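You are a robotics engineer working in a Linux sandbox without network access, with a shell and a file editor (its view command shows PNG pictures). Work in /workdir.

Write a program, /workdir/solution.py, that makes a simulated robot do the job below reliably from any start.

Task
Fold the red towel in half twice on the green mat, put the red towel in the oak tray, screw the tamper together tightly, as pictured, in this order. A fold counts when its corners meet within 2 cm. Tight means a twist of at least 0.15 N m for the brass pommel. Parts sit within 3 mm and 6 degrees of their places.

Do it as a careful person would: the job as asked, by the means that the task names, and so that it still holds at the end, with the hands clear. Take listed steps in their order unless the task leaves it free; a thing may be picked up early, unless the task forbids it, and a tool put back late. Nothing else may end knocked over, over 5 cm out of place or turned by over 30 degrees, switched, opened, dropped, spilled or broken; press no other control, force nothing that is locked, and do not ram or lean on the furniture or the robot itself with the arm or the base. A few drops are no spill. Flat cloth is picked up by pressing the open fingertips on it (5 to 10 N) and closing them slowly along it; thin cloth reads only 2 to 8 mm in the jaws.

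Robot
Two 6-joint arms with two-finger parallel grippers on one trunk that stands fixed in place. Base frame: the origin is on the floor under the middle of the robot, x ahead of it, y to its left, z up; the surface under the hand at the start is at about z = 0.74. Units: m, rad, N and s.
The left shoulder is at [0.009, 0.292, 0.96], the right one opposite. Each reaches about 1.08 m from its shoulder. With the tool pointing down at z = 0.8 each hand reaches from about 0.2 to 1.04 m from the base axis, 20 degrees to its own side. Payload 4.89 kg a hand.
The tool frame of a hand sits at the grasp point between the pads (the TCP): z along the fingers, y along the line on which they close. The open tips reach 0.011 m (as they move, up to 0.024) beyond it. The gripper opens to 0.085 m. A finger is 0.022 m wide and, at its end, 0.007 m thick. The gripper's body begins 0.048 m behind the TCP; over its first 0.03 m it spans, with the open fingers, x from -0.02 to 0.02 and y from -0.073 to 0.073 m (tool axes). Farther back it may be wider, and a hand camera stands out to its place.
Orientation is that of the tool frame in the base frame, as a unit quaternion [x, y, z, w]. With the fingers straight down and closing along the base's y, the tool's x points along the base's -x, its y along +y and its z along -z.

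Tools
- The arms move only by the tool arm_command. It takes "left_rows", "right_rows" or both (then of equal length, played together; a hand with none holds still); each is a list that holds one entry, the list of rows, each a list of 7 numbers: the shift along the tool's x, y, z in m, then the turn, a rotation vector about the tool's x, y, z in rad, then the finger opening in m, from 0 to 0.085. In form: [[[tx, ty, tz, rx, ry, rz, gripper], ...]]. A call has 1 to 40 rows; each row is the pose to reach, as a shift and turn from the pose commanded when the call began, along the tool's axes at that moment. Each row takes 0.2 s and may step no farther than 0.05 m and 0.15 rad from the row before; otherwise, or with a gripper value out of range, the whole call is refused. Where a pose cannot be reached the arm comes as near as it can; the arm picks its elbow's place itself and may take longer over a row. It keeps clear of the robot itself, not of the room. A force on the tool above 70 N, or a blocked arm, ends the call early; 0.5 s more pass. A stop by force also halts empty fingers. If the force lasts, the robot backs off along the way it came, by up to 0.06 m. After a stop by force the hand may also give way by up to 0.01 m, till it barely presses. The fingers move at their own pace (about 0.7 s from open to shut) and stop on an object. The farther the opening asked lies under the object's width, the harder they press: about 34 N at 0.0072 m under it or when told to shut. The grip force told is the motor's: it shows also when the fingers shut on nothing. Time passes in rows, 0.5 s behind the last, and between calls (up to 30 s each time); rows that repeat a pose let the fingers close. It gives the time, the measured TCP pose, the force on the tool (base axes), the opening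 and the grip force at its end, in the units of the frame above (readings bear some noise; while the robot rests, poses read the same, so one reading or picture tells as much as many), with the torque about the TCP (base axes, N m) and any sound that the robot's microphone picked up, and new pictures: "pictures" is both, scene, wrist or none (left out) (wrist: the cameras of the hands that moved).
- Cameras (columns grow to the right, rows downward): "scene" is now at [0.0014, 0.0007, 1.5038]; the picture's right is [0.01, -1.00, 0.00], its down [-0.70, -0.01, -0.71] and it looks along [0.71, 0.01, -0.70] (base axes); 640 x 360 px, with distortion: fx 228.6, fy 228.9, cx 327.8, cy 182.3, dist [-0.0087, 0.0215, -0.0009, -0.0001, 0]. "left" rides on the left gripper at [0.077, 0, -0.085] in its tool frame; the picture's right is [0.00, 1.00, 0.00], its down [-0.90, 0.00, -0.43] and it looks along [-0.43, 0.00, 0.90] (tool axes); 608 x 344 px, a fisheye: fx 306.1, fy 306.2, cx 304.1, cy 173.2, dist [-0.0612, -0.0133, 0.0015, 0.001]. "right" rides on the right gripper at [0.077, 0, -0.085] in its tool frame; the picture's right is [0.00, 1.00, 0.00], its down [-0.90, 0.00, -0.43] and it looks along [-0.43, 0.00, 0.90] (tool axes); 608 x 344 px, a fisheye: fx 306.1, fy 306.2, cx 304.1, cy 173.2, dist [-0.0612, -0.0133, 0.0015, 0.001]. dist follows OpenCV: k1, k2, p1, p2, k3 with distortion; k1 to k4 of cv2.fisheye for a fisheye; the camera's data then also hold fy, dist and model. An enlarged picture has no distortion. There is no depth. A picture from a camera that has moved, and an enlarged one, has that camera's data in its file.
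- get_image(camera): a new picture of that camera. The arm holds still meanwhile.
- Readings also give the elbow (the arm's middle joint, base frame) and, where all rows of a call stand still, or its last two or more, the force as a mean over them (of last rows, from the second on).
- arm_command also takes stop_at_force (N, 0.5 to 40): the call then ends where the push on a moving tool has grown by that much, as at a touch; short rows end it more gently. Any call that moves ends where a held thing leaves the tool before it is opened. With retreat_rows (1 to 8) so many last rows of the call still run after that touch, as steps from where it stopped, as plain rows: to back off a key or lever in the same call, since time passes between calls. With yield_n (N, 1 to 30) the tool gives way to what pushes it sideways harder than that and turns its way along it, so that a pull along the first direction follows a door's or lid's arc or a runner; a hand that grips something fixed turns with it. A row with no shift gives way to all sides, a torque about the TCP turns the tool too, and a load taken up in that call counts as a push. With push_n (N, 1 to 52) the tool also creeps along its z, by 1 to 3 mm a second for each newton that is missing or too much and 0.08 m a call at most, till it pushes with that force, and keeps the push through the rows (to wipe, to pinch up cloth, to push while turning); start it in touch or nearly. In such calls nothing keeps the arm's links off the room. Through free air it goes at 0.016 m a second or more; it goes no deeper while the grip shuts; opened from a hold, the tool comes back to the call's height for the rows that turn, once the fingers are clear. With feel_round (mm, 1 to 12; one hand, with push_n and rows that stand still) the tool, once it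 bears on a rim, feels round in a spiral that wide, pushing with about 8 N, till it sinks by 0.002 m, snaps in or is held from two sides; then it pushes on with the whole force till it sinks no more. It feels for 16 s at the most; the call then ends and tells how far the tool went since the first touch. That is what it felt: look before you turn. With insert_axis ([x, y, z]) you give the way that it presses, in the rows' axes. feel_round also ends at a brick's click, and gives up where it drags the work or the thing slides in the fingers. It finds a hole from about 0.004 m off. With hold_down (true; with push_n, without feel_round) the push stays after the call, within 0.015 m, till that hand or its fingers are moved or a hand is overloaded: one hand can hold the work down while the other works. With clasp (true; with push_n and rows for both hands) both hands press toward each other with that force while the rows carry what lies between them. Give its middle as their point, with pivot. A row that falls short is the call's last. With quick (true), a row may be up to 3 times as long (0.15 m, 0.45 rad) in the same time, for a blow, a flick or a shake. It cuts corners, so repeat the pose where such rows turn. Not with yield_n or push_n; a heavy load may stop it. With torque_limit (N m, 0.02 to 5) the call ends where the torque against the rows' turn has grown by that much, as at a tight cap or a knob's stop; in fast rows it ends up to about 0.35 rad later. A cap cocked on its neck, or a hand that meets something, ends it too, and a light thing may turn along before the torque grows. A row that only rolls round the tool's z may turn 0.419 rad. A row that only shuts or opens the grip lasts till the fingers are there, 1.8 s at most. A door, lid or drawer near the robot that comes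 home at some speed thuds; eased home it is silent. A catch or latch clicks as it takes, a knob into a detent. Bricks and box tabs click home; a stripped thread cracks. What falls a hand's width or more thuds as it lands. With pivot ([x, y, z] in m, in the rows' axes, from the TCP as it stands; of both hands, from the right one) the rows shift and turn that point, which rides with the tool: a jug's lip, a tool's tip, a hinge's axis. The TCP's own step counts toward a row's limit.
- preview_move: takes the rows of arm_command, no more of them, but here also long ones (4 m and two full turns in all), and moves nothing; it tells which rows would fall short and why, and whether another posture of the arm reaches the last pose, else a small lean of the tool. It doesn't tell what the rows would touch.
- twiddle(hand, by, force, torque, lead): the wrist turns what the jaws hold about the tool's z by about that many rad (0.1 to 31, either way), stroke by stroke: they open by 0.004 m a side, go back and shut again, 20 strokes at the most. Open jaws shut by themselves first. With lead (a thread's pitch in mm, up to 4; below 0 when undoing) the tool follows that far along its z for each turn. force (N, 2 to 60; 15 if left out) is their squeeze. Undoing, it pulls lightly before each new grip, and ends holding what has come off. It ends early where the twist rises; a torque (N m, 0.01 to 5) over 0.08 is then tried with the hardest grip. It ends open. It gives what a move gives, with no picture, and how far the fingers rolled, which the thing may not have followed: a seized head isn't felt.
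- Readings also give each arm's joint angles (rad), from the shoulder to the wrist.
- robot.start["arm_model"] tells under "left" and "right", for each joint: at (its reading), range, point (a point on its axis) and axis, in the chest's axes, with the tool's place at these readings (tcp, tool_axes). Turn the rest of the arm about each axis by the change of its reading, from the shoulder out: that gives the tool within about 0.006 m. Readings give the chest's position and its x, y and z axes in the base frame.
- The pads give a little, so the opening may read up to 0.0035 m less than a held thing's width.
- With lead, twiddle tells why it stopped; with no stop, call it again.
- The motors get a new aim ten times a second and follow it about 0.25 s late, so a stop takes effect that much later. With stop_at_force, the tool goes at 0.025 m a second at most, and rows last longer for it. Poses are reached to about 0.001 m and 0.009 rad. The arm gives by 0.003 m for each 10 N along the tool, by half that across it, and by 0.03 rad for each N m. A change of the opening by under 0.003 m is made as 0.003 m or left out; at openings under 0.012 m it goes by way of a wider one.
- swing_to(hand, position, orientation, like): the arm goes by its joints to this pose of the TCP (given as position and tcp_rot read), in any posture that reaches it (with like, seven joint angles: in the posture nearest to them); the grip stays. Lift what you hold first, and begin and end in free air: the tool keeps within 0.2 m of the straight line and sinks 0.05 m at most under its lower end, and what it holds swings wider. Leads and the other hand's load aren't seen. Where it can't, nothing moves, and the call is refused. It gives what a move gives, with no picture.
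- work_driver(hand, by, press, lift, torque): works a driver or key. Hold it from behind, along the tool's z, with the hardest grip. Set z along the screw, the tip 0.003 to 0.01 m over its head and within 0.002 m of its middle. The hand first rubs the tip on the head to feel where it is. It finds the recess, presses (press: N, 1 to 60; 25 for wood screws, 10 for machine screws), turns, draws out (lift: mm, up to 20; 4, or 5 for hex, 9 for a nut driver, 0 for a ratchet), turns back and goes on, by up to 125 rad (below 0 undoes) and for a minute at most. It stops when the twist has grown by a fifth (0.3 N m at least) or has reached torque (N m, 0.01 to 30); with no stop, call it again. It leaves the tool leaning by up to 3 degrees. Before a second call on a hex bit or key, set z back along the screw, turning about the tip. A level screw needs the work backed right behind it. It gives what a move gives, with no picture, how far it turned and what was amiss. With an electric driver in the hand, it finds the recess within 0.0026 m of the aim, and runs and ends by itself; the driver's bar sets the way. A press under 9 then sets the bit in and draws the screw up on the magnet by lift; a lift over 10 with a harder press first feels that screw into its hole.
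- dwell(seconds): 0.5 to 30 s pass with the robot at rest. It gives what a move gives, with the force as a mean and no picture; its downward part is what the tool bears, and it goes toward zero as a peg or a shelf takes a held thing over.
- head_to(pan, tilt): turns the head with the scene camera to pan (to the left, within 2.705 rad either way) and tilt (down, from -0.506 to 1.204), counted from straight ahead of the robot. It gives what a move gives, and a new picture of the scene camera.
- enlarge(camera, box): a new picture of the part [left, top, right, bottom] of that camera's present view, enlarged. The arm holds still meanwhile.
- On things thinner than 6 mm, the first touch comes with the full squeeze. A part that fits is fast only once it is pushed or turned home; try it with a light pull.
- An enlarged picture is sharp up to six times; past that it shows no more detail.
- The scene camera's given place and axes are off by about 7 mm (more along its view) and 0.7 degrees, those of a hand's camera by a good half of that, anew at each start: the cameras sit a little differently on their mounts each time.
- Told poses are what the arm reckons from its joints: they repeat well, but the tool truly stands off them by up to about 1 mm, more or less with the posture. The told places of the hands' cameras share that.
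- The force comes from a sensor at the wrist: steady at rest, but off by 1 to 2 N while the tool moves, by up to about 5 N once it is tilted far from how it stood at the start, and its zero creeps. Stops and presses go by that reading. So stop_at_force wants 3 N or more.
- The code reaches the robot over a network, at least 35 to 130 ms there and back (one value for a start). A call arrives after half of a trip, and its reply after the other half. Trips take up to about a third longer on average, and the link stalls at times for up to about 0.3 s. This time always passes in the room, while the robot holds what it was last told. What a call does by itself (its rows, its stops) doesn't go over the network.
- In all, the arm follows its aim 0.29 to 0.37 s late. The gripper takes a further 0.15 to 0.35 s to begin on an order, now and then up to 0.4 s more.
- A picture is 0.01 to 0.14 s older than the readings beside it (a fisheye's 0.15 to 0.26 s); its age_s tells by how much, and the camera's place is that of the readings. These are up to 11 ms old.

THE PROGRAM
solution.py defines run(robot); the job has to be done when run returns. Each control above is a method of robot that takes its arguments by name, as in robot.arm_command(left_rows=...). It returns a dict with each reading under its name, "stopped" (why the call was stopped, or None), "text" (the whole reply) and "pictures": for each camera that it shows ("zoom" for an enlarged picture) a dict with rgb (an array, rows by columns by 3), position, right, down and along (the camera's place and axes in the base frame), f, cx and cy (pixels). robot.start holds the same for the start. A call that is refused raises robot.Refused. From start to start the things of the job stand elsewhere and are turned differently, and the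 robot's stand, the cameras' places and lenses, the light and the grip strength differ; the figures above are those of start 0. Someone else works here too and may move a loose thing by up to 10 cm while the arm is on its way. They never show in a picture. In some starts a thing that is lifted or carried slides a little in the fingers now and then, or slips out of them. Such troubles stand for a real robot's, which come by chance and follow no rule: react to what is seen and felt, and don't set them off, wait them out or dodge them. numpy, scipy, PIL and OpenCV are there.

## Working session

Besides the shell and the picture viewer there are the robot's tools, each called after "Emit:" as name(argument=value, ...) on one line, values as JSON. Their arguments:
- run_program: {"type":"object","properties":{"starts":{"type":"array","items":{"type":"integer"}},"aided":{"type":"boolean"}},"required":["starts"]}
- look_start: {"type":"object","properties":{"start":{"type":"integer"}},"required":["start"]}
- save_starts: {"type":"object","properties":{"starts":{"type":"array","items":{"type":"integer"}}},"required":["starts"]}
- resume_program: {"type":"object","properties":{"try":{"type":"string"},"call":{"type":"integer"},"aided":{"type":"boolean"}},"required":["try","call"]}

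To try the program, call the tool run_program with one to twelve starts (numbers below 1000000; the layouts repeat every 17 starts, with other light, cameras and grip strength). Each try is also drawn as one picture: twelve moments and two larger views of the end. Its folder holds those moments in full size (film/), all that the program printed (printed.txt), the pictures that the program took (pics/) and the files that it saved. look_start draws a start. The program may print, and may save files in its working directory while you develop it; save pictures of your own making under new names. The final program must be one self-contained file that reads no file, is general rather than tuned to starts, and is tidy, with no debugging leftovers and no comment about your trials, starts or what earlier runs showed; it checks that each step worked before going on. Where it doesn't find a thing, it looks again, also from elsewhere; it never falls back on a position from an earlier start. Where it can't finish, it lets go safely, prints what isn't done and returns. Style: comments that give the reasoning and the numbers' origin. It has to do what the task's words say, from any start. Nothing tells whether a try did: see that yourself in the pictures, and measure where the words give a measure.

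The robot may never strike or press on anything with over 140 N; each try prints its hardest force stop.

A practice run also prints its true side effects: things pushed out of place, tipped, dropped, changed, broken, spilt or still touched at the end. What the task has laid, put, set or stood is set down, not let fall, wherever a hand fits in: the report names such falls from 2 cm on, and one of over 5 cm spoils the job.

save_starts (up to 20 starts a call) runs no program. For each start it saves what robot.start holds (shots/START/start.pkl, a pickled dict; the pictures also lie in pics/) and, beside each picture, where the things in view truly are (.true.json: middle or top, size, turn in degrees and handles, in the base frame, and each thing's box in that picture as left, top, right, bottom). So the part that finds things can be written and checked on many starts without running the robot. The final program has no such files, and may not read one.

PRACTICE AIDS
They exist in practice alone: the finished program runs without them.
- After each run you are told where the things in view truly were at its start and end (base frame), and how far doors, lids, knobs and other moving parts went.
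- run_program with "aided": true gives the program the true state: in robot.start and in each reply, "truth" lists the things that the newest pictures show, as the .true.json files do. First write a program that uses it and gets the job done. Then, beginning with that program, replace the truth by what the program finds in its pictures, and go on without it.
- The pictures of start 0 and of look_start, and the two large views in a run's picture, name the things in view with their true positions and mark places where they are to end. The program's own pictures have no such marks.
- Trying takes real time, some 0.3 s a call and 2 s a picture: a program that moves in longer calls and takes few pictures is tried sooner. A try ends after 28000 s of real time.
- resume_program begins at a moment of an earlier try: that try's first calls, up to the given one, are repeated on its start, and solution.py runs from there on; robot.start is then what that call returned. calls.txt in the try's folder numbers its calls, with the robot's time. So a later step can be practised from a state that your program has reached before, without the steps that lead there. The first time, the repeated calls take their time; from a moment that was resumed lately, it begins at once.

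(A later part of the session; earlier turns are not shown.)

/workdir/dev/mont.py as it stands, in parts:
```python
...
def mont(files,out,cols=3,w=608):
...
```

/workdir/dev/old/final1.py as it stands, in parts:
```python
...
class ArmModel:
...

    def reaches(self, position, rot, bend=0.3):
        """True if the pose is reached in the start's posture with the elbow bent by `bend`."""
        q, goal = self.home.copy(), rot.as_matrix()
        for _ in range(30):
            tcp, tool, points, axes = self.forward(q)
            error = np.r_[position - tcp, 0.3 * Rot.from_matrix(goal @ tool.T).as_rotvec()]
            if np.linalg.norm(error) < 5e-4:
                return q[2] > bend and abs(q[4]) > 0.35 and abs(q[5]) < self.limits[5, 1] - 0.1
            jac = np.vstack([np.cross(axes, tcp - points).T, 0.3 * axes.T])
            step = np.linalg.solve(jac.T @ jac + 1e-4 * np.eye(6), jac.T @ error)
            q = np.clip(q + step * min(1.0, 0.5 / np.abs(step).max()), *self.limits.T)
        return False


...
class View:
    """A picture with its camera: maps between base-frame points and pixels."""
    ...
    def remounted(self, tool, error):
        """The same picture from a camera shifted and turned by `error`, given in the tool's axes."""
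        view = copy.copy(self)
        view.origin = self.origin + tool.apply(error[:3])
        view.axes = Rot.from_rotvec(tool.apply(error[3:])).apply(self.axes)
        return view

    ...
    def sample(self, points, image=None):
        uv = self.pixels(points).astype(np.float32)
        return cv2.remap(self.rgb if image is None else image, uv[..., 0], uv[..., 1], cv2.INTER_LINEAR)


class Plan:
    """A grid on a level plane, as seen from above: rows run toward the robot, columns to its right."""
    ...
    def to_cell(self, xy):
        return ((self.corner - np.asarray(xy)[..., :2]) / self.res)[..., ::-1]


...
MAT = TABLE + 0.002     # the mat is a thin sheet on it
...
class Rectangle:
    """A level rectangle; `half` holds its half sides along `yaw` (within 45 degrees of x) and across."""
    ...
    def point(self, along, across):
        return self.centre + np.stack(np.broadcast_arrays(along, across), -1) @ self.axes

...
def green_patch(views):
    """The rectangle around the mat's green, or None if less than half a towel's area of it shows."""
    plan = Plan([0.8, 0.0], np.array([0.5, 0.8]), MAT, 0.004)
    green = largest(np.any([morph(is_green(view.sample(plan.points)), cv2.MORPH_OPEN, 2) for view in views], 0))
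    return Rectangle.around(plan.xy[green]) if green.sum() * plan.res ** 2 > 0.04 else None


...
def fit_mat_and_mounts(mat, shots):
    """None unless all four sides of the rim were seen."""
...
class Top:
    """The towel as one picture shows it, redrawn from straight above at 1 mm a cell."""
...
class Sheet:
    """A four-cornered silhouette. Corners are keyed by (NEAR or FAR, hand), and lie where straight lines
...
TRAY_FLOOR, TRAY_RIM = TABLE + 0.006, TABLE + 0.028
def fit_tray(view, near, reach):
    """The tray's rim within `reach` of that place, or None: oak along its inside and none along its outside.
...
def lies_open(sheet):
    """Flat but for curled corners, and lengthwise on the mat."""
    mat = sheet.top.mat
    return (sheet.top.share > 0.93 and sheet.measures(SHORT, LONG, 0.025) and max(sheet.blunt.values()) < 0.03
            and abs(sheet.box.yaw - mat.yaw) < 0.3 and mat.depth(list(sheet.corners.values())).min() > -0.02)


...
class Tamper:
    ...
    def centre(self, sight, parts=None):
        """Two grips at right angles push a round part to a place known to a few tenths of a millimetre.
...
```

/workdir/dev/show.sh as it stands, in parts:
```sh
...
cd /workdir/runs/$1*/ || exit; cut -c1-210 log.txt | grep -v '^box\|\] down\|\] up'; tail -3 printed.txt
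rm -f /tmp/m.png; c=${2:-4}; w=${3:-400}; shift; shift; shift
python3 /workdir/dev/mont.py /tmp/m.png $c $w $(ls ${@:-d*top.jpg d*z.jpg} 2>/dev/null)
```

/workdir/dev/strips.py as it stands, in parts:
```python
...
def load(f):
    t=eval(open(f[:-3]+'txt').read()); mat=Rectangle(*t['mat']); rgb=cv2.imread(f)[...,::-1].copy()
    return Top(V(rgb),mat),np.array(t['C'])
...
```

Emit:
run_program(starts=[300,301,302,303,304,305,306,307,308,309,310,311])

```text
start 300: the program ran to its end; ended at 969 s after 489 calls; force stops 0; side effects: none; picture: runs/088_start300/film.png
truly, at the start (base frame, m): red towel middle [0.776, -0.03, 0.76], its own corners [[0.72, -0.046, 0.743], [0.806, -0.128, 0.749], [0.827, -0.101, 0.743], [0.73, 0.079, 0.743]], 22% lying open; green mat top [0.795, -0.045, 0.742], turned -90.0 degrees; towel tray top [0.856, 0.287, 0.746], turned -92.0 degrees; tamping disc middle [0.894, -0.356, 0.777], turned -170.0 degrees; blue levelling collar middle [0.952, -0.129, 0.747], turned 16.0 degrees; walnut tamper grip middle [0.786, -0.31, 0.758], turned -46.0 degrees; brass pommel middle [0.683, -0.333, 0.749], turned 114.0 degrees; new seal middle [0.725, -0.453, 0.745], turned -90.0 degrees; brass crown disc middle [0.705, -0.531, 0.745], turned -90.0 degrees; oak tray middle [0.856, 0.287, 0.754], turned -92.0 degrees; cracked seal middle [0.81, -0.453, 0.745], turned -90.0 degrees; knurled nut middle [0.705, -0.603, 0.748], turned -90.0 degrees
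truly, at the end (base frame, m): red towel middle [0.847, 0.288, 0.751], its own corners [[0.763, 0.351, 0.756], [0.784, 0.334, 0.753], [0.77, 0.351, 0.749], [0.763, 0.348, 0.754]], 26% lying open; green mat top [0.795, -0.045, 0.742], turned -90.0 degrees; towel tray top [0.856, 0.288, 0.746], turned -92.0 degrees; tamping disc middle [0.814, -0.005, 0.779], turned -169.0 degrees; blue levelling collar middle [0.815, -0.005, 0.762], turned 5.0 degrees; walnut tamper grip middle [0.814, -0.006, 0.785], turned -49.0 degrees; brass pommel middle [0.814, -0.005, 0.812], turned 104.0 degrees; oak tray middle [0.856, 0.288, 0.754], turned -92.0 degrees; leaflet middle [1.119, -0.146, 0.873], turned -94.0 degrees
the towel slipped out of the fingers; trying again
the towel slipped out of the fingers; trying again
Done: the towel lies folded in the tray, and the tamper is tight.

start 301: the program ran to its end; ended at 888 s after 437 calls; force stops 0; side effects: none; picture: runs/088_start301/film.png
truly, at the start (base frame, m): red towel middle [0.784, -0.039, 0.759], its own corners [[0.705, -0.056, 0.747], [0.779, -0.14, 0.748], [0.804, -0.127, 0.743], [0.795, 0.085, 0.743]], 22% lying open; green mat top [0.745, -0.045, 0.742], turned -90.0 degrees; towel tray top [0.725, 0.304, 0.746], turned -92.0 degrees; tamping disc middle [0.622, -0.355, 0.777], turned -159.0 degrees; blue levelling collar middle [1.004, -0.252, 0.745], turned -12.0 degrees; walnut tamper grip middle [0.878, -0.34, 0.758], turned -83.0 degrees; brass pommel middle [0.747, -0.323, 0.749], turned 40.0 degrees; new seal middle [0.675, -0.453, 0.745], turned -90.0 degrees; brass crown disc middle [0.655, -0.531, 0.745], turned -90.0 degrees; knurled nut middle [0.655, -0.603,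 0.748], turned -90.0 degrees; cracked seal middle [0.76, -0.453, 0.745], turned -90.0 degrees; yellow tray middle [0.72, -0.71, 0.751], turned -90.0 degrees; oak tray middle [0.725, 0.304, 0.754], turned -92.0 degrees
truly, at the end (base frame, m): red towel middle [0.717, 0.299, 0.751], its own corners [[0.647, 0.361, 0.763], [0.631, 0.349, 0.754], [0.635, 0.36, 0.757], [0.633, 0.359, 0.752]], 25% lying open; green mat top [0.745, -0.045, 0.742], turned -90.0 degrees; towel tray top [0.725, 0.303, 0.746], turned -92.0 degrees; tamping disc middle [0.761, -0.007, 0.779], turned 147.0 degrees; blue levelling collar middle [0.761, -0.007, 0.762], turned -65.0 degrees; walnut tamper grip middle [0.762, -0.007, 0.785], turned -136.0 degrees; brass pommel middle [0.761, -0.007, 0.812], turned -15.0 degrees; leaflet middle [1.055, 0.032, 0.873], turned -75.0 degrees; oak tray middle [0.725, 0.303, 0.754], turned -92.0 degrees
the second fold is askew; trying again
Done: the towel lies folded in the tray, and the tamper is tight.

start 302: the program ran to its end; ended at 673 s after 303 calls; force stops 0; side effects: none; picture: runs/088_start302/film.png
truly, at the start (base frame, m): red towel middle [0.768, -0.094, 0.766], its own corners [[0.71, -0.116, 0.747], [0.8, -0.196, 0.75], [0.831, -0.125, 0.743], [0.717, 0.011, 0.743]], 20% lying open; green mat top [0.745, -0.095, 0.742], turned -90.0 degrees; towel tray top [0.715, 0.236, 0.746], turned -85.0 degrees; tamping disc middle [0.911, -0.353, 0.777], turned -77.0 degrees; blue levelling collar middle [0.708, -0.376, 0.745], turned 58.0 degrees; walnut tamper grip middle [0.837, -0.388, 0.758], turned 56.0 degrees; brass pommel middle [0.606, -0.437, 0.749], turned 25.0 degrees; new seal middle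 [0.675, -0.503, 0.745], turned -90.0 degrees; brass crown disc middle [0.655, -0.581, 0.745], turned -90.0 degrees; cracked seal middle [0.76, -0.503, 0.745], turned -90.0 degrees; oak tray middle [0.715, 0.236, 0.754], turned -85.0 degrees; knurled nut middle [0.655, -0.653, 0.748], turned -90.0 degrees
truly, at the end (base frame, m): red towel middle [0.707, 0.229, 0.751], its own corners [[0.62, 0.276, 0.747], [0.622, 0.242, 0.748], [0.626, 0.282, 0.751], [0.619, 0.281, 0.749]], 26% lying open; green mat top [0.745, -0.095, 0.742], turned -90.0 degrees; towel tray top [0.715, 0.236, 0.746], turned -85.0 degrees; tamping disc middle [0.771, -0.057, 0.779], turned -134.0 degrees; blue levelling collar middle [0.772, -0.057, 0.762], turned 1.0 degrees; walnut tamper grip middle [0.771, -0.057, 0.785], turned 1.0 degrees; brass pommel middle [0.771, -0.057, 0.812], turned -40.0 degrees; leaflet middle [1.04, 0.007, 0.873], turned -79.0 degrees; oak tray middle [0.715, 0.236, 0.754], turned -85.0 degrees
Done: the towel lies folded in the tray, and the tamper is tight.

start 303: the program ran to its end; ended at 624 s after 281 calls; force stops 0; side effects: none; picture: runs/088_start303/film.png
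truly, at the start (base frame, m): red towel middle [0.731, 0.002, 0.76], its own corners [[0.675, -0.051, 0.745], [0.786, -0.076, 0.746], [0.798, -0.062, 0.743], [0.667, 0.106, 0.744]], 22% lying open; towel tray top [0.725, 0.335, 0.746], turned -96.0 degrees; tamping disc middle [0.909, -0.269, 0.777], turned 93.0 degrees; blue levelling collar middle [0.765, -0.276, 0.745], turned 75.0 degrees; walnut tamper grip middle [0.688, -0.272, 0.758], turned -161.0 degrees; brass pommel middle [0.859, -0.342, 0.749], turned 149.0 degrees; new seal middle [0.675, -0.403, 0.745], turned -90.0 degrees; oak tray middle [0.725, 0.335, 0.754], turned -96.0 degrees; brass crown disc middle [0.655, -0.481, 0.745], turned -90.0 degrees; cracked seal middle [0.76, -0.403, 0.745], turned -90.0 degrees; knurled nut middle [0.655, -0.553, 0.748], turned -90.0 degrees
truly, at the end (base frame, m): red towel middle [0.712, 0.33, 0.751], its own corners [[0.634, 0.394, 0.747], [0.64, 0.359, 0.747], [0.633, 0.394, 0.751], [0.63, 0.395, 0.749]], 26% lying open; green mat top [0.745, 0.005, 0.742], turned -90.0 degrees; towel tray top [0.725, 0.335, 0.746], turned -96.0 degrees; tamping disc middle [0.766, 0.042, 0.779], turned -11.0 degrees; blue levelling collar middle [0.766, 0.042, 0.762], turned -29.0 degrees; walnut tamper grip middle [0.767, 0.042, 0.785], turned 87.0 degrees; brass pommel middle [0.766, 0.042, 0.812], turned 39.0 degrees; oak tray middle [0.725, 0.335, 0.754], turned -96.0 degrees; leaflet middle [1.099, -0.112, 0.873], turned -104.0 degrees
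Done: the towel lies folded in the tray, and the tamper is tight.

start 304: the program ran to its end; ended at 992 s after 480 calls; force stops 0; side effects: none; picture: runs/088_start304/film.png
truly, at the start (base frame, m): red towel middle [0.798, 0.028, 0.76], its own corners [[0.74, -0.005, 0.743], [0.846, -0.066, 0.75], [0.858, -0.021, 0.743], [0.757, 0.139, 0.743]], 23% lying open; green mat top [0.745, 0.005, 0.742], turned -90.0 degrees; towel tray top [0.746, 0.333, 0.746], turned -89.0 degrees; tamping disc middle [0.711, -0.32, 0.777], turned 31.0 degrees; blue levelling collar middle [0.808, -0.279, 0.745], turned -69.0 degrees; walnut tamper grip middle [0.94, -0.072, 0.758], turned 13.0 degrees; brass pommel middle [0.896, -0.257, 0.749], turned -62.0 degrees; new seal middle [0.675, -0.403, 0.745], turned -90.0 degrees; oak tray middle [0.746, 0.333, 0.754], turned -89.0 degrees; cracked seal middle [0.76, -0.403, 0.745], turned -90.0 degrees; brass crown disc middle [0.655, -0.481, 0.745], turned -90.0 degrees; knurled nut middle [0.655, -0.553, 0.748], turned -90.0 degrees
truly, at the end (base frame, m): red towel middle [0.734, 0.329, 0.75], its own corners [[0.649, 0.391, 0.75], [0.648, 0.384, 0.747], [0.657, 0.383, 0.756], [0.647, 0.379, 0.752]], 27% lying open; green mat top [0.745, 0.005, 0.742], turned -90.0 degrees; towel tray top [0.745, 0.333, 0.746], turned -89.0 degrees; tamping disc middle [0.776, 0.056, 0.779], turned -111.0 degrees; blue levelling collar middle [0.776, 0.056, 0.762], turned -132.0 degrees; walnut tamper grip middle [0.776, 0.056, 0.785], turned -91.0 degrees; brass pommel middle [0.776, 0.056, 0.812], turned -143.0 degrees; oak tray middle [0.745, 0.333, 0.754], turned -89.0 degrees; leaflet middle [1.097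, -0.062, 0.873], turned -93.0 degrees
the blue collar slipped out of the fingers; trying again
the brass pommel slipped out of the fingers; trying again
Done: the towel lies folded in the tray, and the tamper is tight.

start 305: the program ran to its end; ended at 3632 s after 2005 calls; force stops 0; side effects: none; picture: runs/088_start305/film.png
truly, at the start (base frame, m): red towel middle [0.754, -0.129, 0.76], its own corners [[0.676, -0.143, 0.745], [0.76, -0.226, 0.747], [0.778, -0.225, 0.757], [0.77, -0.007, 0.743]], 22% lying open; green mat top [0.745, -0.095, 0.742], turned -90.0 degrees; towel tray top [0.764, 0.241, 0.746], turned -97.0 degrees; tamping disc middle [0.841, -0.33, 0.778], turned -97.0 degrees; blue levelling collar middle [0.943, -0.396, 0.745], turned -112.0 degrees; walnut tamper grip middle [0.656, -0.321, 0.759], turned -112.0 degrees; brass pommel middle [0.745, -0.381, 0.749], turned 24.0 degrees; new seal middle [0.675, -0.503, 0.745], turned -90.0 degrees; brass crown disc middle [0.655, -0.581, 0.745], turned -90.0 degrees; knurled nut middle [0.655, -0.653, 0.748], turned -90.0 degrees; oak tray middle [0.764, 0.241, 0.754], turned -97.0 degrees; cracked seal middle [0.76, -0.503, 0.745], turned -90.0 degrees; yellow tray middle [0.72, -0.76, 0.751], turned -90.0 degrees
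truly, at the end (base frame, m): red towel middle [0.78, -0.081, 0.752], its own corners [[0.837, 0.063, 0.743], [0.676, -0.152, 0.752], [0.82, -0.257, 0.77], [0.773, -0.053, 0.743]], 34% lying open; green mat top [0.745, -0.095, 0.742], turned -90.0 degrees; towel tray top [0.764, 0.241, 0.746], turned -97.0 degrees; tamping disc middle [0.841, -0.33, 0.778], turned -97.0 degrees; blue levelling collar middle [0.943, -0.396, 0.745], turned -112.0 degrees; walnut tamper grip middle [0.656, -0.321, 0.759], turned -112.0 degrees; brass pommel middle [0.745, -0.381, 0.749], turned 24.0 degrees; oak tray middle [0.764, 0.241, 0.754], turned -97.0 degrees; cracked seal middle [0.76, -0.503, 0.745], turned -90.0 degrees; leaflet middle [1.1, -0.095, 0.873], turned -100.0 degrees; new seal middle [0.675, -0.503, 0.745], turned -90.0 degrees; brass crown disc middle [0.655, -0.581, 0.745], turned -90.0 degrees
the first fold is askew; trying again
the first fold is askew; trying again
the first fold is askew; trying again
a hand was stopped while it carried the towel; trying again
the second fold is askew; trying again
Not finished (the towel would not lie flat and folded in the time allowed): the towel is not folded and in the tray and the tamper is not screwed together.

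start 306: the program ran to its end; ended at 1016 s after 486 calls; force stops 0; side effects: none; picture: runs/088_start306/film.png
truly, at the start (base frame, m): red towel middle [0.752, -0.069, 0.759], its own corners [[0.696, -0.089, 0.743], [0.788, -0.161, 0.748], [0.823, -0.126, 0.743], [0.709, 0.045, 0.743]], 23% lying open; towel tray top [0.775, 0.306, 0.746], turned -90.0 degrees; tamping disc middle [0.908, -0.333, 0.777], turned -94.0 degrees; blue levelling collar middle [0.813, -0.302, 0.745], turned 6.0 degrees; walnut tamper grip middle [0.654, -0.443, 0.758], turned -44.0 degrees; brass pommel middle [0.731, -0.312, 0.749], turned -172.0 degrees; new seal middle [0.725, -0.453, 0.745], turned -90.0 degrees; brass crown disc middle [0.705, -0.531, 0.745], turned -90.0 degrees; knurled nut middle [0.705, -0.603, 0.748], turned -90.0 degrees; oak tray middle [0.775, 0.306, 0.754], turned -90.0 degrees; cracked seal middle [0.81, -0.453, 0.745], turned -90.0 degrees
truly, at the end (base frame, m): red towel middle [0.769, 0.302, 0.752], its own corners [[0.687, 0.361, 0.752], [0.688, 0.357, 0.754], [0.69, 0.356, 0.747], [0.687, 0.354, 0.747]], 25% lying open; green mat top [0.795, -0.045, 0.742], turned -90.0 degrees; towel tray top [0.775, 0.306, 0.746], turned -90.0 degrees; tamping disc middle [0.817, -0.001, 0.779], turned -156.0 degrees; blue levelling collar middle [0.817, -0.002, 0.762], turned -46.0 degrees; walnut tamper grip middle [0.817, -0.001, 0.785], turned -58.0 degrees; brass pommel middle [0.817, -0.001, 0.812], turned 156.0 degrees; oak tray middle [0.775, 0.306, 0.754], turned -90.0 degrees; leaflet middle [1.15, -0.101, 0.873], turned -101.0 degrees
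the blue collar slipped out of the fingers; trying again
the blue collar slipped out of the fingers; trying again
Done: the towel lies folded in the tray, and the tamper is tight.

start 307: the program ran to its end; ended at 1162 s after 623 calls; force stops 0; side effects: none; picture: runs/088_start307/film.png
truly, at the start (base frame, m): red towel middle [0.83, -0.013, 0.76], its own corners [[0.754, -0.026, 0.746], [0.821, -0.111, 0.744], [0.84, -0.098, 0.759], [0.848, 0.105, 0.744]], 21% lying open; green mat top [0.845, 0.005, 0.742], turned -90.0 degrees; towel tray top [0.842, 0.336, 0.746], turned -90.0 degrees; tamping disc middle [0.814, -0.321, 0.777], turned -137.0 degrees; blue levelling collar middle [0.912, -0.229, 0.746], turned -125.0 degrees; walnut tamper grip middle [0.935, -0.33, 0.758], turned 19.0 degrees; brass pommel middle [0.72, -0.236, 0.749], turned 7.0 degrees; new seal middle [0.775, -0.403, 0.745], turned -90.0 degrees; brass crown disc middle [0.755, -0.481, 0.745], turned -90.0 degrees; cracked seal middle [0.86, -0.403, 0.745], turned -90.0 degrees; knurled nut middle [0.755, -0.553, 0.748], turned -90.0 degrees
truly, at the end (base frame, m): red towel middle [0.843, 0.339, 0.75], its own corners [[0.758, 0.396, 0.754], [0.756, 0.389, 0.753], [0.76, 0.399, 0.747], [0.76, 0.399, 0.753]], 27% lying open; green mat top [0.845, 0.005, 0.742], turned -90.0 degrees; towel tray top [0.842, 0.336, 0.746], turned -90.0 degrees; tamping disc middle [0.812, 0.019, 0.779], turned 147.0 degrees; blue levelling collar middle [0.812, 0.02, 0.762], turned 153.0 degrees; walnut tamper grip middle [0.813, 0.019, 0.785], turned -50.0 degrees; brass pommel middle [0.812, 0.019, 0.812], turned -76.0 degrees; leaflet middle [1.124, -0.013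, 0.873], turned -88.0 degrees; oak tray middle [0.842, 0.336, 0.754], turned -90.0 degrees; new seal middle [0.775, -0.403, 0.745], turned -90.0 degrees; cracked seal middle [0.86, -0.403, 0.745], turned -90.0 degrees
Done: the towel lies folded in the tray, and the tamper is tight.

start 308: the program ran to its end; ended at 685 s after 325 calls; force stops 0; side effects: none; picture: runs/088_start308/film.png
truly, at the start (base frame, m): red towel middle [0.862, 0.061, 0.762], its own corners [[0.81, 0.041, 0.744], [0.916, -0.017, 0.745], [0.929, 0.005, 0.747], [0.796, 0.152, 0.743]], 20% lying open; green mat top [0.845, 0.005, 0.742], turned -90.0 degrees; towel tray top [0.814, 0.347, 0.746], turned -93.0 degrees; tamping disc middle [0.955, -0.303, 0.777], turned 157.0 degrees; blue levelling collar middle [0.877, -0.252, 0.745], turned -93.0 degrees; walnut tamper grip middle [0.72, -0.26, 0.758], turned -9.0 degrees; brass pommel middle [0.784, -0.312, 0.749], turned 55.0 degrees; oak tray middle [0.814, 0.347, 0.754], turned -93.0 degrees; new seal middle [0.775, -0.403, 0.745], turned -90.0 degrees; brass crown disc middle [0.755, -0.481, 0.745], turned -90.0 degrees; knurled nut middle [0.755, -0.553, 0.748], turned -90.0 degrees; cracked seal middle [0.86, -0.403, 0.745], turned -90.0 degrees
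truly, at the end (base frame, m): red towel middle [0.802, 0.335, 0.751], its own corners [[0.727, 0.398, 0.748], [0.728, 0.392, 0.747], [0.724, 0.401, 0.749], [0.711, 0.386, 0.753]], 27% lying open; green mat top [0.845, 0.005, 0.742], turned -90.0 degrees; towel tray top [0.814, 0.347, 0.746], turned -93.0 degrees; tamping disc middle [0.817, 0.018, 0.779], turned 57.0 degrees; blue levelling collar middle [0.817, 0.018, 0.762], turned 152.0 degrees; walnut tamper grip middle [0.817, 0.018, 0.785], turned -131.0 degrees; brass pommel middle [0.817, 0.018, 0.812], turned -74.0 degrees; oak tray middle [0.814, 0.347, 0.754], turned -93.0 degrees; leaflet middle [1.21, -0.085, 0.873], turned -88.0 degrees; new seal middle [0.775, -0.403, 0.745], turned -90.0 degrees; cracked seal middle [0.86, -0.403, 0.745], turned -90.0 degrees
the tamping disc was not gripped; trying again
Done: the towel lies folded in the tray, and the tamper is tight.

start 309: the program ran to its end; ended at 1494 s after 720 calls; force stops 0; side effects: none; picture: runs/088_start309/film.png
truly, at the start (base frame, m): red towel middle [0.783, -0.088, 0.763], its own corners [[0.728, -0.098, 0.743], [0.813, -0.185, 0.749], [0.817, -0.104, 0.795], [0.804, 0.027, 0.743]], 25% lying open; green mat top [0.745, -0.095, 0.742], turned -90.0 degrees; towel tray top [0.723, 0.239, 0.746], turned -91.0 degrees; tamping disc middle [1.057, -0.33, 0.777], turned -48.0 degrees; blue levelling collar middle [0.655, -0.357, 0.745], turned 100.0 degrees; walnut tamper grip middle [0.827, -0.474, 0.758], turned -178.0 degrees; brass pommel middle [0.758, -0.362, 0.749], turned -57.0 degrees; oak tray middle [0.723, 0.239, 0.754], turned -91.0 degrees; new seal middle [0.675, -0.503, 0.745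], turned -90.0 degrees; brass crown disc middle [0.655, -0.581, 0.745], turned -90.0 degrees; cracked seal middle [0.76, -0.503, 0.745], turned -90.0 degrees; knurled nut middle [0.655, -0.653, 0.748], turned -90.0 degrees; yellow tray middle [0.72, -0.76, 0.751], turned -90.0 degrees; leaflet middle [1.039, -0.028, 0.873], turned -91.0 degrees
truly, at the end (base frame, m): red towel middle [0.718, 0.233, 0.751], its own corners [[0.639, 0.284, 0.772], [0.636, 0.29, 0.75], [0.636, 0.294, 0.748], [0.639, 0.292, 0.747]], 25% lying open; green mat top [0.745, -0.095, 0.742], turned -90.0 degrees; towel tray top [0.723, 0.239, 0.746], turned -91.0 degrees; tamping disc middle [0.764, -0.058, 0.779], turned -129.0 degrees; blue levelling collar middle [0.764, -0.058, 0.762], turned 0.0 degrees; walnut tamper grip middle [0.765, -0.058, 0.785], turned 96.0 degrees; brass pommel middle [0.764, -0.058, 0.812], turned -174.0 degrees; leaflet middle [1.022, 0.029, 0.873], turned -99.0 degrees; oak tray middle [0.723, 0.239, 0.754], turned -91.0 degrees
the second fold is askew; trying again
the first fold is askew; trying again
the tamping disc slipped out of the fingers; trying again
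Done: the towel lies folded in the tray, and the tamper is tight.

start 310: the program ran to its end; ended at 2659 s after 1411 calls; force stops 0; side effects: none; picture: runs/088_start310/film.png
truly, at the start (base frame, m): red towel middle [0.814, 0.034, 0.758], its own corners [[0.756, 0.031, 0.743], [0.75, -0.1, 0.745], [0.862, -0.028, 0.743], [0.876, 0.157, 0.743]], 29% lying open; green mat top [0.795, -0.045, 0.742], turned -90.0 degrees; towel tray top [0.862, 0.291, 0.746], turned -89.0 degrees; tamping disc middle [0.944, -0.343, 0.777], turned -36.0 degrees; blue levelling collar middle [0.841, -0.289, 0.745], turned -2.0 degrees; walnut tamper grip middle [0.728, -0.295, 0.758], turned -98.0 degrees; brass pommel middle [0.728, -0.355, 0.749], turned 122.0 degrees; new seal middle [0.725, -0.453, 0.745], turned -90.0 degrees; brass crown disc middle [0.705, -0.531, 0.745], turned -90.0 degrees; cracked seal middle [0.81, -0.453, 0.745], turned -90.0 degrees; knurled nut middle [0.705, -0.603, 0.748], turned -90.0 degrees
truly, at the end (base frame, m): red towel middle [0.864, 0.29, 0.752], its own corners [[0.783, 0.35, 0.75], [0.781, 0.346, 0.75], [0.786, 0.353, 0.756], [0.79, 0.338, 0.769]], 25% lying open; green mat top [0.795, -0.045, 0.742], turned -90.0 degrees; towel tray top [0.862, 0.291, 0.746], turned -89.0 degrees; tamping disc middle [0.806, 0.034, 0.779], turned -59.0 degrees; blue levelling collar middle [0.806, 0.034, 0.762], turned -26.0 degrees; walnut tamper grip middle [0.806, 0.034, 0.785], turned 119.0 degrees; brass pommel middle [0.806, 0.034, 0.812], turned -7.0 degrees; oak tray middle [0.862, 0.291, 0.754], turned -89.0 degrees; leaflet middle [1.164, -0.165, 0.873], turned -89.0 degrees
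the towel does not lie folded in the tray; trying again
the second fold is askew; trying again
the second fold is askew; trying again
the second fold is askew; trying again
the tamping disc slipped out of the fingers; trying again
the tamping disc slipped out of the fingers; trying again
the walnut grip slipped out of the fingers; trying again
the brass pommel slipped out of the fingers; trying again
Done: the towel lies folded in the tray, and the tamper is tight.

start 311: the program ran to its end; ended at 1219 s after 605 calls; force stops 0; side effects: none; picture: runs/088_start311/film.png
truly, at the start (base frame, m): red towel middle [0.772, -0.002, 0.76], its own corners [[0.697, -0.026, 0.743], [0.777, -0.102, 0.748], [0.811, -0.078, 0.743], [0.759, 0.121, 0.744]], 25% lying open; green mat top [0.745, 0.005, 0.742], turned -90.0 degrees; towel tray top [0.755, 0.342, 0.746], turned -92.0 degrees; tamping disc middle [0.908, -0.184, 0.778], turned -156.0 degrees; blue levelling collar middle [0.783, -0.266, 0.745], turned -76.0 degrees; walnut tamper grip middle [0.86, -0.334, 0.758], turned 15.0 degrees; brass pommel middle [0.614, -0.304, 0.749], turned 46.0 degrees; new seal middle [0.675, -0.403, 0.745], turned -90.0 degrees; brass crown disc middle [0.655, -0.481, 0.745], turned -90.0 degrees; oak tray middle [0.755, 0.342, 0.754], turned -92.0 degrees; cracked seal middle [0.76, -0.403, 0.745], turned -90.0 degrees; knurled nut middle [0.655, -0.553, 0.748], turned -90.0 degrees
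truly, at the end (base frame, m): red towel middle [0.749, 0.34, 0.75], its own corners [[0.67, 0.406, 0.755], [0.67, 0.401, 0.756], [0.67, 0.404, 0.747], [0.671, 0.405, 0.748]], 26% lying open; green mat top [0.745, 0.005, 0.742], turned -90.0 degrees; towel tray top [0.755, 0.342, 0.746], turned -92.0 degrees; tamping disc middle [0.766, 0.042, 0.779], turned 130.0 degrees; blue levelling collar middle [0.766, 0.043, 0.762], turned 170.0 degrees; walnut tamper grip middle [0.766, 0.043, 0.785], turned -95.0 degrees; brass pommel middle [0.766, 0.042, 0.812], turned -76.0 degrees; oak tray middle [0.755, 0.342, 0.754], turned -92.0 degrees; leaflet middle [1.106, -0.061, 0.873], turned -86.0 degrees
the second fold is askew; trying again
the second fold is askew; trying again
a finger met something beside the blue collar; trying again
Done: the towel lies folded in the tray, and the tamper is tight.
```

```bash
cd /workdir; for s in 302 303; do echo == $s; grep -n -E "get_image|enlarge" runs/088_start$s/calls.txt | cut -c1-110 | head -24; done; sed -n 1,6p runs/088_start303/calls.txt | cut -c1-200; ls runs/088_start303/pics | head -80 | tr '\n' ' '; cat dev/mont.py
```

```text
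== 302
6:6 14.6 s get_image
17:17 34.7 s get_image
23:23 48.8 s get_image
34:34 68.6 s get_image
40:40 81.9 s get_image
55:55 109.0 s get_image
61:61 123.8 s get_image
70:70 141.1 s get_image
81:81 169.7 s get_image
82:82 169.7 s enlarge
89:89 183.0 s get_image
113:113 237.2 s get_image
116:116 240.0 s get_image
132:132 280.7 s get_image
133:133 281.3 s get_image
142:142 295.6 s get_image
143:143 296.2 s get_image
== 303
6:6 15.0 s get_image
21:21 45.3 s get_image
27:27 59.2 s get_image
38:38 79.2 s get_image
44:44 93.8 s get_image
53:53 109.6 s get_image
64:64 138.5 s get_image
65:65 138.6 s enlarge
72:72 152.1 s get_image
96:96 204.5 s get_image
99:99 207.3 s get_image
115:115 247.6 s get_image
116:116 248.2 s get_image
125:125 261.4 s get_image
126:126 262.1 s get_image
1 5.3 s arm_command
2 8.7 s arm_command
3 12.1 s arm_command
4 12.4 s preview_move
5 14.9 s arm_command
6 15.0 s get_image
000_left.json 000_left.png 000_right.json 000_right.png 000_scene.json 000_scene.png 001_left.json 001_left.png 001_right.json 001_right.png 003_left.json 003_left.png 003_right.json 003_right.png 004_left.json 004_left.png 004_right.json 004_right.png 008_left.json 008_left.png 011_left.json 011_left.png 011_right.json 011_right.png 027_scene.json 027_scene.png 035_left.json 035_left.png 038_left.json 038_left.png 038_right.json 038_right.png 049_scene.json 049_scene.png 057_left.json 057_left.png 068_left.json 068_left.png 071_left.json 071_left.png 071_right.json 071_right.png 082_scene.json 082_scene.png 083_zoom.json 083_zoom.png 091_left.json 091_left.png 120_left.json 120_left.png 123_left.json 123_left.png 135_left.json 135_left.png 142_left.json 142_left.png 143_left.json 143_left.png 153_left.json 153_left.png 154_left.json 154_left.png 156_right.json 156_right.png 157_right.json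 157_right.png 159_right.json 159_right.png 160_right.json 160_right.png 161_right.json 161_right.png 170_right.json 170_right.png 188_right.json 188_right.png 189_right.json 189_right.png 191_right.json 191_right.png import sys,cv2,numpy as np,os
def mont(files,out,cols=3,w=608):
    ims=[]
    for f in files:
        im=cv2.imread(f) if isinstance(f,str) else f
        im=cv2.resize(im,(w,int(im.shape[0]*w/im.shape[1])),interpolation=cv2.INTER_AREA if im.shape[1]>w else cv2.INTER_CUBIC)
        if isinstance(f,str): cv2.putText(im,os.path.basename(f)[:-4],(4,16),0,0.55,(0,255,255),1)
        ims.append(im)
    rows=[]
    for i in range(0,len(ims),cols):
        r=ims[i:i+cols]; h=max(x.shape[0] for x in r)
        r=[np.pad(x,((0,h-x.shape[0]),(0,0),(0,0))) for x in r]
        while len(r)<cols: r.append(r[0]*0)
        rows.append(np.hstack(r))
    cv2.imwrite(out,np.vstack(rows))
if __name__=='__main__':
    import os; mont([f for f in sys.argv[4:] if os.path.exists(f)],sys.argv[1],int(sys.argv[2]),int(sys.argv[3]))
```

View /workdir/runs/088_start305/film.png

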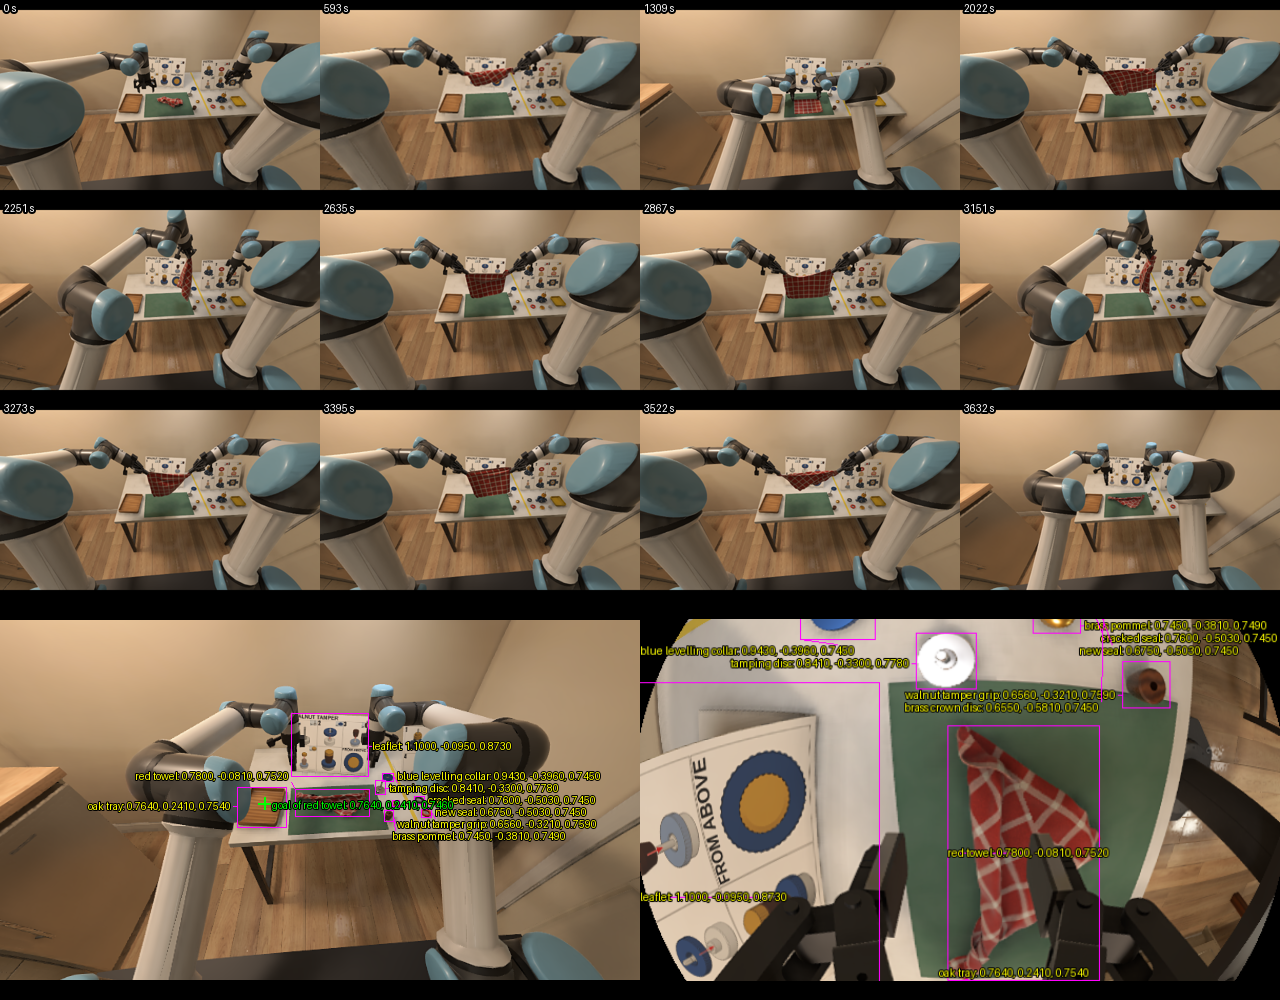

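```bash
cd /workdir; cat > dev/looks.py <<'E'
import sys,glob,json,os,numpy as np,cv2
src=open('/workdir/dev/old/final1.py').read(); exec(src)
d=sys.argv[1]; ims=[]; mat=Rectangle(eval(sys.argv[2]),[0.15,0.215],0)
for f in sorted(glob.glob(d+'/pics/*_left.json')+glob.glob(d+'/pics/*_right.json'),key=lambda f:int(os.path.basename(f).split('_')[0])):
    j=json.load(open(f)); n=os.path.basename(f)[:-5]
    if 'position' not in j: print(j.keys()); break
    if abs(j['position'][2]-(MAT+0.33+0.085))>0.012 or j['along'][0]<0.3 or n.startswith('000'): continue
    j['rgb']=cv2.imread(f[:-4]+'png')[...,::-1].copy(); t=Top(View(j),mat); im=t.rgb[60:-60,120:-120,::-1].copy()
    im=cv2.resize(im,None,fx=0.27,fy=0.27,interpolation=cv2.INTER_AREA); cv2.putText(im,n.split('_')[0]+' %.2f'%t.share,(2,10),0,0.35,(0,255,255),1); ims.append(im)
print(len(ims)); c=12
while len(ims)%c: ims.append(ims[0]*0)
cv2.imwrite('/tmp/looks.png',np.vstack([np.hstack(ims[i:i+c]) for i in range(0,len(ims),c)]))
E
cat runs/088_start305/pics/001_left.json | head -c 600; python3 dev/looks.py runs/088_start305 "[0.745,-0.095]"
```

```text
{"position": [0.8368, 0.0877, 1.0754], "right": [0.1396, -0.9902, -0.0016], "down": [-0.8924, -0.1265, 0.4332], "along": [-0.4292, -0.0591, -0.9013], "f": 306.1, "cx": 304.1, "cy": 173.2, "fy": 306.2, "dist": [-0.0612, -0.0133, 0.0015, 0.001], "model": "fisheye", "age_s": 0.189}133
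```

View /tmp/looks.png

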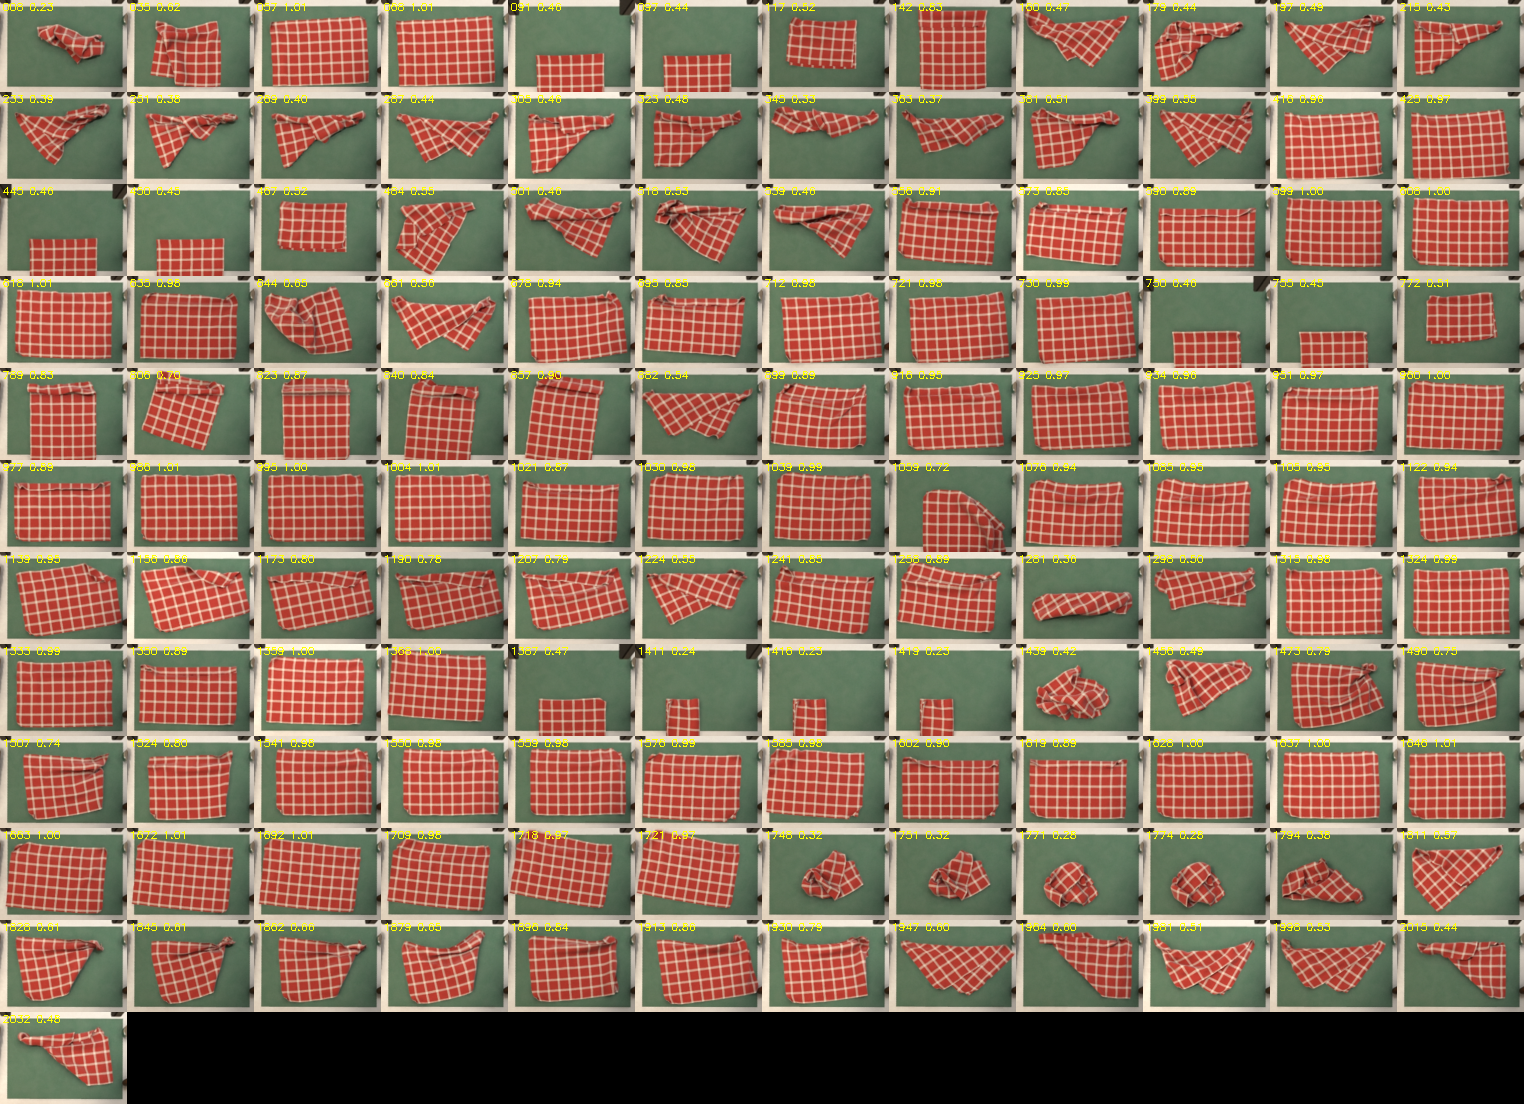

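```bash
cd /workdir; cat > dev/off.py <<'E'
import sys,glob,json,os,numpy as np,cv2,pickle
sys.path.insert(0,'/workdir/dev')
exec(open('/workdir/dev/old/final1.py').read())
TOOL={}
def pic(f):
    j=json.load(open(f)); j['rgb']=cv2.imread(f[:-4]+'png')[...,::-1].copy(); v=View(j)
    own=np.array([[0,1,0],[-0.9,0,-0.43],[-0.43,0,0.9]]); own/=np.linalg.norm(own,axis=1)[:,None]
    return v,Rot.align_vectors(v.axes,own)[0]
def survey(d):
    c=f'/tmp/sv_{os.path.basename(d)}.pkl'
    if os.path.exists(c): x=pickle.load(open(c,'rb')); return Rectangle(*x[0]),x[1]
    fs=[f for f in sorted(glob.glob(d+'/pics/*_left.json')+glob.glob(d+'/pics/*_right.json'),key=num) if num(f)>0][:6]
    shots=[(f.split('_')[-1][:-5],*pic(f)) for f in fs]; mat,mount=fit_mat_and_mounts(green_patch([s[1] for s in shots]),shots)
    pickle.dump(((mat.centre,mat.half,mat.yaw),mount),open(c,'wb')); return mat,mount
def num(f): return int(os.path.basename(f).split('_')[0])
def view(d,n,h='left'):
    v,t=pic(f'{d}/pics/{n:03d}_{h}.json'); return v.remounted(t,survey(d)[1][h])
E
cat > /tmp/a.py <<'E'
exec(open('/workdir/dev/off.py').read()); from mont import mont
d='/workdir/runs/088_start305'; mat,m=survey(d); print(mat.centre,mat.half,mat.yaw,m); ims=[]
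for n in (91,445,750,1387,1411):
    t=Top(view(d,n),mat); s=Sheet(t); print(n,(s.depths*1000).round(),(s.widths*1000).round(),[round(b*1000) for b in s.blunt.values()])
    im=t.rgb[...,::-1].copy(); cv2.drawContours(im,cv2.findContours(t.mask.astype(np.uint8),0,1)[0],-1,(0,255,255),1)
    for c in s.corners.values(): cv2.circle(im,tuple(int(v) for v in t.plan.to_cell(c)),3,(255,0,0),1)
    ims.append(im[220:,190:510])
for n in (68,425,608,618,730,986,995,1004,1039,1324,1333,1359,1550,1559,1628,1637,1646,1672,1692):
    try: s=Sheet(Top(view(d,n),mat)); print(n,(s.depths*1000).round(),(s.widths*1000).round(),[round(b*1000) for b in s.blunt.values()],lies_open(s))
    except Exception as e: print(n,e)
mont(ims[:3],'/tmp/m1.png',3,420)
ims=[]
for k in (300,301,302,303,308,309,310,311):
    d=f'/workdir/runs/088_start{k}'; mat,m=survey(d)
    fs=sorted(glob.glob(d+'/pics/*_left.json'),key=num); rs=sorted(num(f) for f in glob.glob(d+'/pics/*_right.json'))
    last=num(fs[-1]); v=view(d,last); tray=fit_tray(v,mat.point(0,0.33),0.14)
    plan=Plan(tray.point(-0.065,0.035),np.array([0.055,0.055]),TRAY_FLOOR+0.008,0.00035); im=v.sample(plan.points)[...,::-1].copy(); cv2.putText(im,str(k),(4,16),0,0.6,(0,255,255),1); ims.append(im)
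    print(k,survey(d)[0].centre.round(4).tolist(),round(mat.yaw,4),np.round(m['left']*1000,2).tolist(),np.round(m['right']*1000,2).tolist())
mont(ims,'/tmp/m2.png',4,315)
a,b=cv2.imread('/tmp/m1.png'),cv2.imread('/tmp/m2.png'); cv2.imwrite('/tmp/m.png',np.vstack([a,b]))
E
python3 /tmp/a.py
```

```text
[ 0.7449062  -0.09503681] [0.14863555 0.21323139] 0.0004957947110835808 {'left': array([-0.00260799,  0.00223767,  0.00249359, -0.00332432,  0.00042807,
       -0.00475163]), 'right': array([-0.00429059, -0.00145544, -0.00148316,  0.01031464,  0.00387437,
       -0.00500954])}
91 [161. 170.] [251. 252.] [13, 18, 2, 2]
445 [159. 178.] [253. 251.] [12, 26, 1, 2]
750 [161. 167.] [251. 249.] [14, 10, 0, 6]
1387 [173. 178.] [252. 250.] [22, 12, 4, 15]
1411 [166. 174.] [130. 125.] [16, 13, 2, 1]
68 [239. 250.] [358. 358.] [1, 6, 3, 3] True
425 [238. 246.] [356. 346.] [4, 5, 2, 6] True
608 [246. 245.] [352. 354.] [18, 3, 5, 6] True
618 [246. 246.] [357. 354.] [13, 4, 4, 6] True
730 [243. 243.] [361. 349.] [10, 4, 3, 4] True
986 [246. 247.] [356. 354.] [10, 1, 7, 9] True
995 [245. 243.] [357. 352.] [10, 2, 6, 8] True
1004 [248. 243.] [358. 352.] [11, 2, 6, 7] True
1039 [243. 242.] [357. 348.] [4, 10, 17, 7] True
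1324 [246. 247.] [358. 353.] [16, 2, 6, 11] True
1333 [246. 248.] [360. 354.] [14, 1, 6, 11] True
1359 [248. 242.] [357. 353.] [3, 7, 15, 7] True
1550 [248. 233.] [355. 342.] [19, 6, 8, 9] True
1559 [249. 234.] [356. 344.] [12, 7, 9, 9] True
1628 [238. 242.] [358. 349.] [14, 5, 8, 12] True
1637 [236. 247.] [356. 348.] [13, 6, 4, 12] True
1646 [233. 247.] [356. 354.] [11, 5, 2, 12] True
1672 [249. 244.] [355. 359.] [4, 11, 22, 4] True
1692 [250. 242.] [353. 360.] [3, 7, 22, 4] True
300 [0.7945, -0.0445] -0.0023 [-4.29, 2.74, 2.94, -0.27, -11.94, -4.91] [0.53, -3.09, 1.74, -4.6, 0.08, 3.29]
301 [0.7441, -0.0448] -0.0018 [-0.38, 3.49, -5.34, 1.45, 1.77, -0.04] [-0.66, -3.88, 7.74, -2.32, -1.8, -0.04]
302 [0.7441, -0.0947] -0.0032 [-6.2, 0.96, 2.2, -10.05, 4.08, 8.09] [1.12, 1.09, -2.15, 6.13, -3.22, 0.93]
303 [0.7457, 0.0044] 0.0018 [-4.78, -0.09, 0.17, 7.49, -5.35, -6.04] [-3.51, -1.31, 5.79, -3.36, -5.47, -1.69]
308 [0.8459, 0.0056] 0.0003 [1.48, -2.28, -1.13, 2.11, -2.45, -1.86] [7.76, 0.9, -6.45, -1.46, -4.56, 6.73]
309 [0.7444, -0.0958] 0.002 [-1.45, -0.22, 0.83, 3.37, 1.54, -6.48] [-0.55, 0.81, -3.81, 7.46, 2.73, -4.86]
310 [0.7949, -0.0439] -0.0005 [-4.01, 3.72, 8.3, 6.16, 2.25, -2.0] [-0.72, 0.25, 4.49, -13.09, 2.28, -7.67]
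311 [0.7453, 0.0043] 0.0035 [-0.11, -1.0, -6.71, -2.71, -6.62, -17.79] [-2.08, -1.93, -6.54, -7.28, -1.53, -2.35]
```

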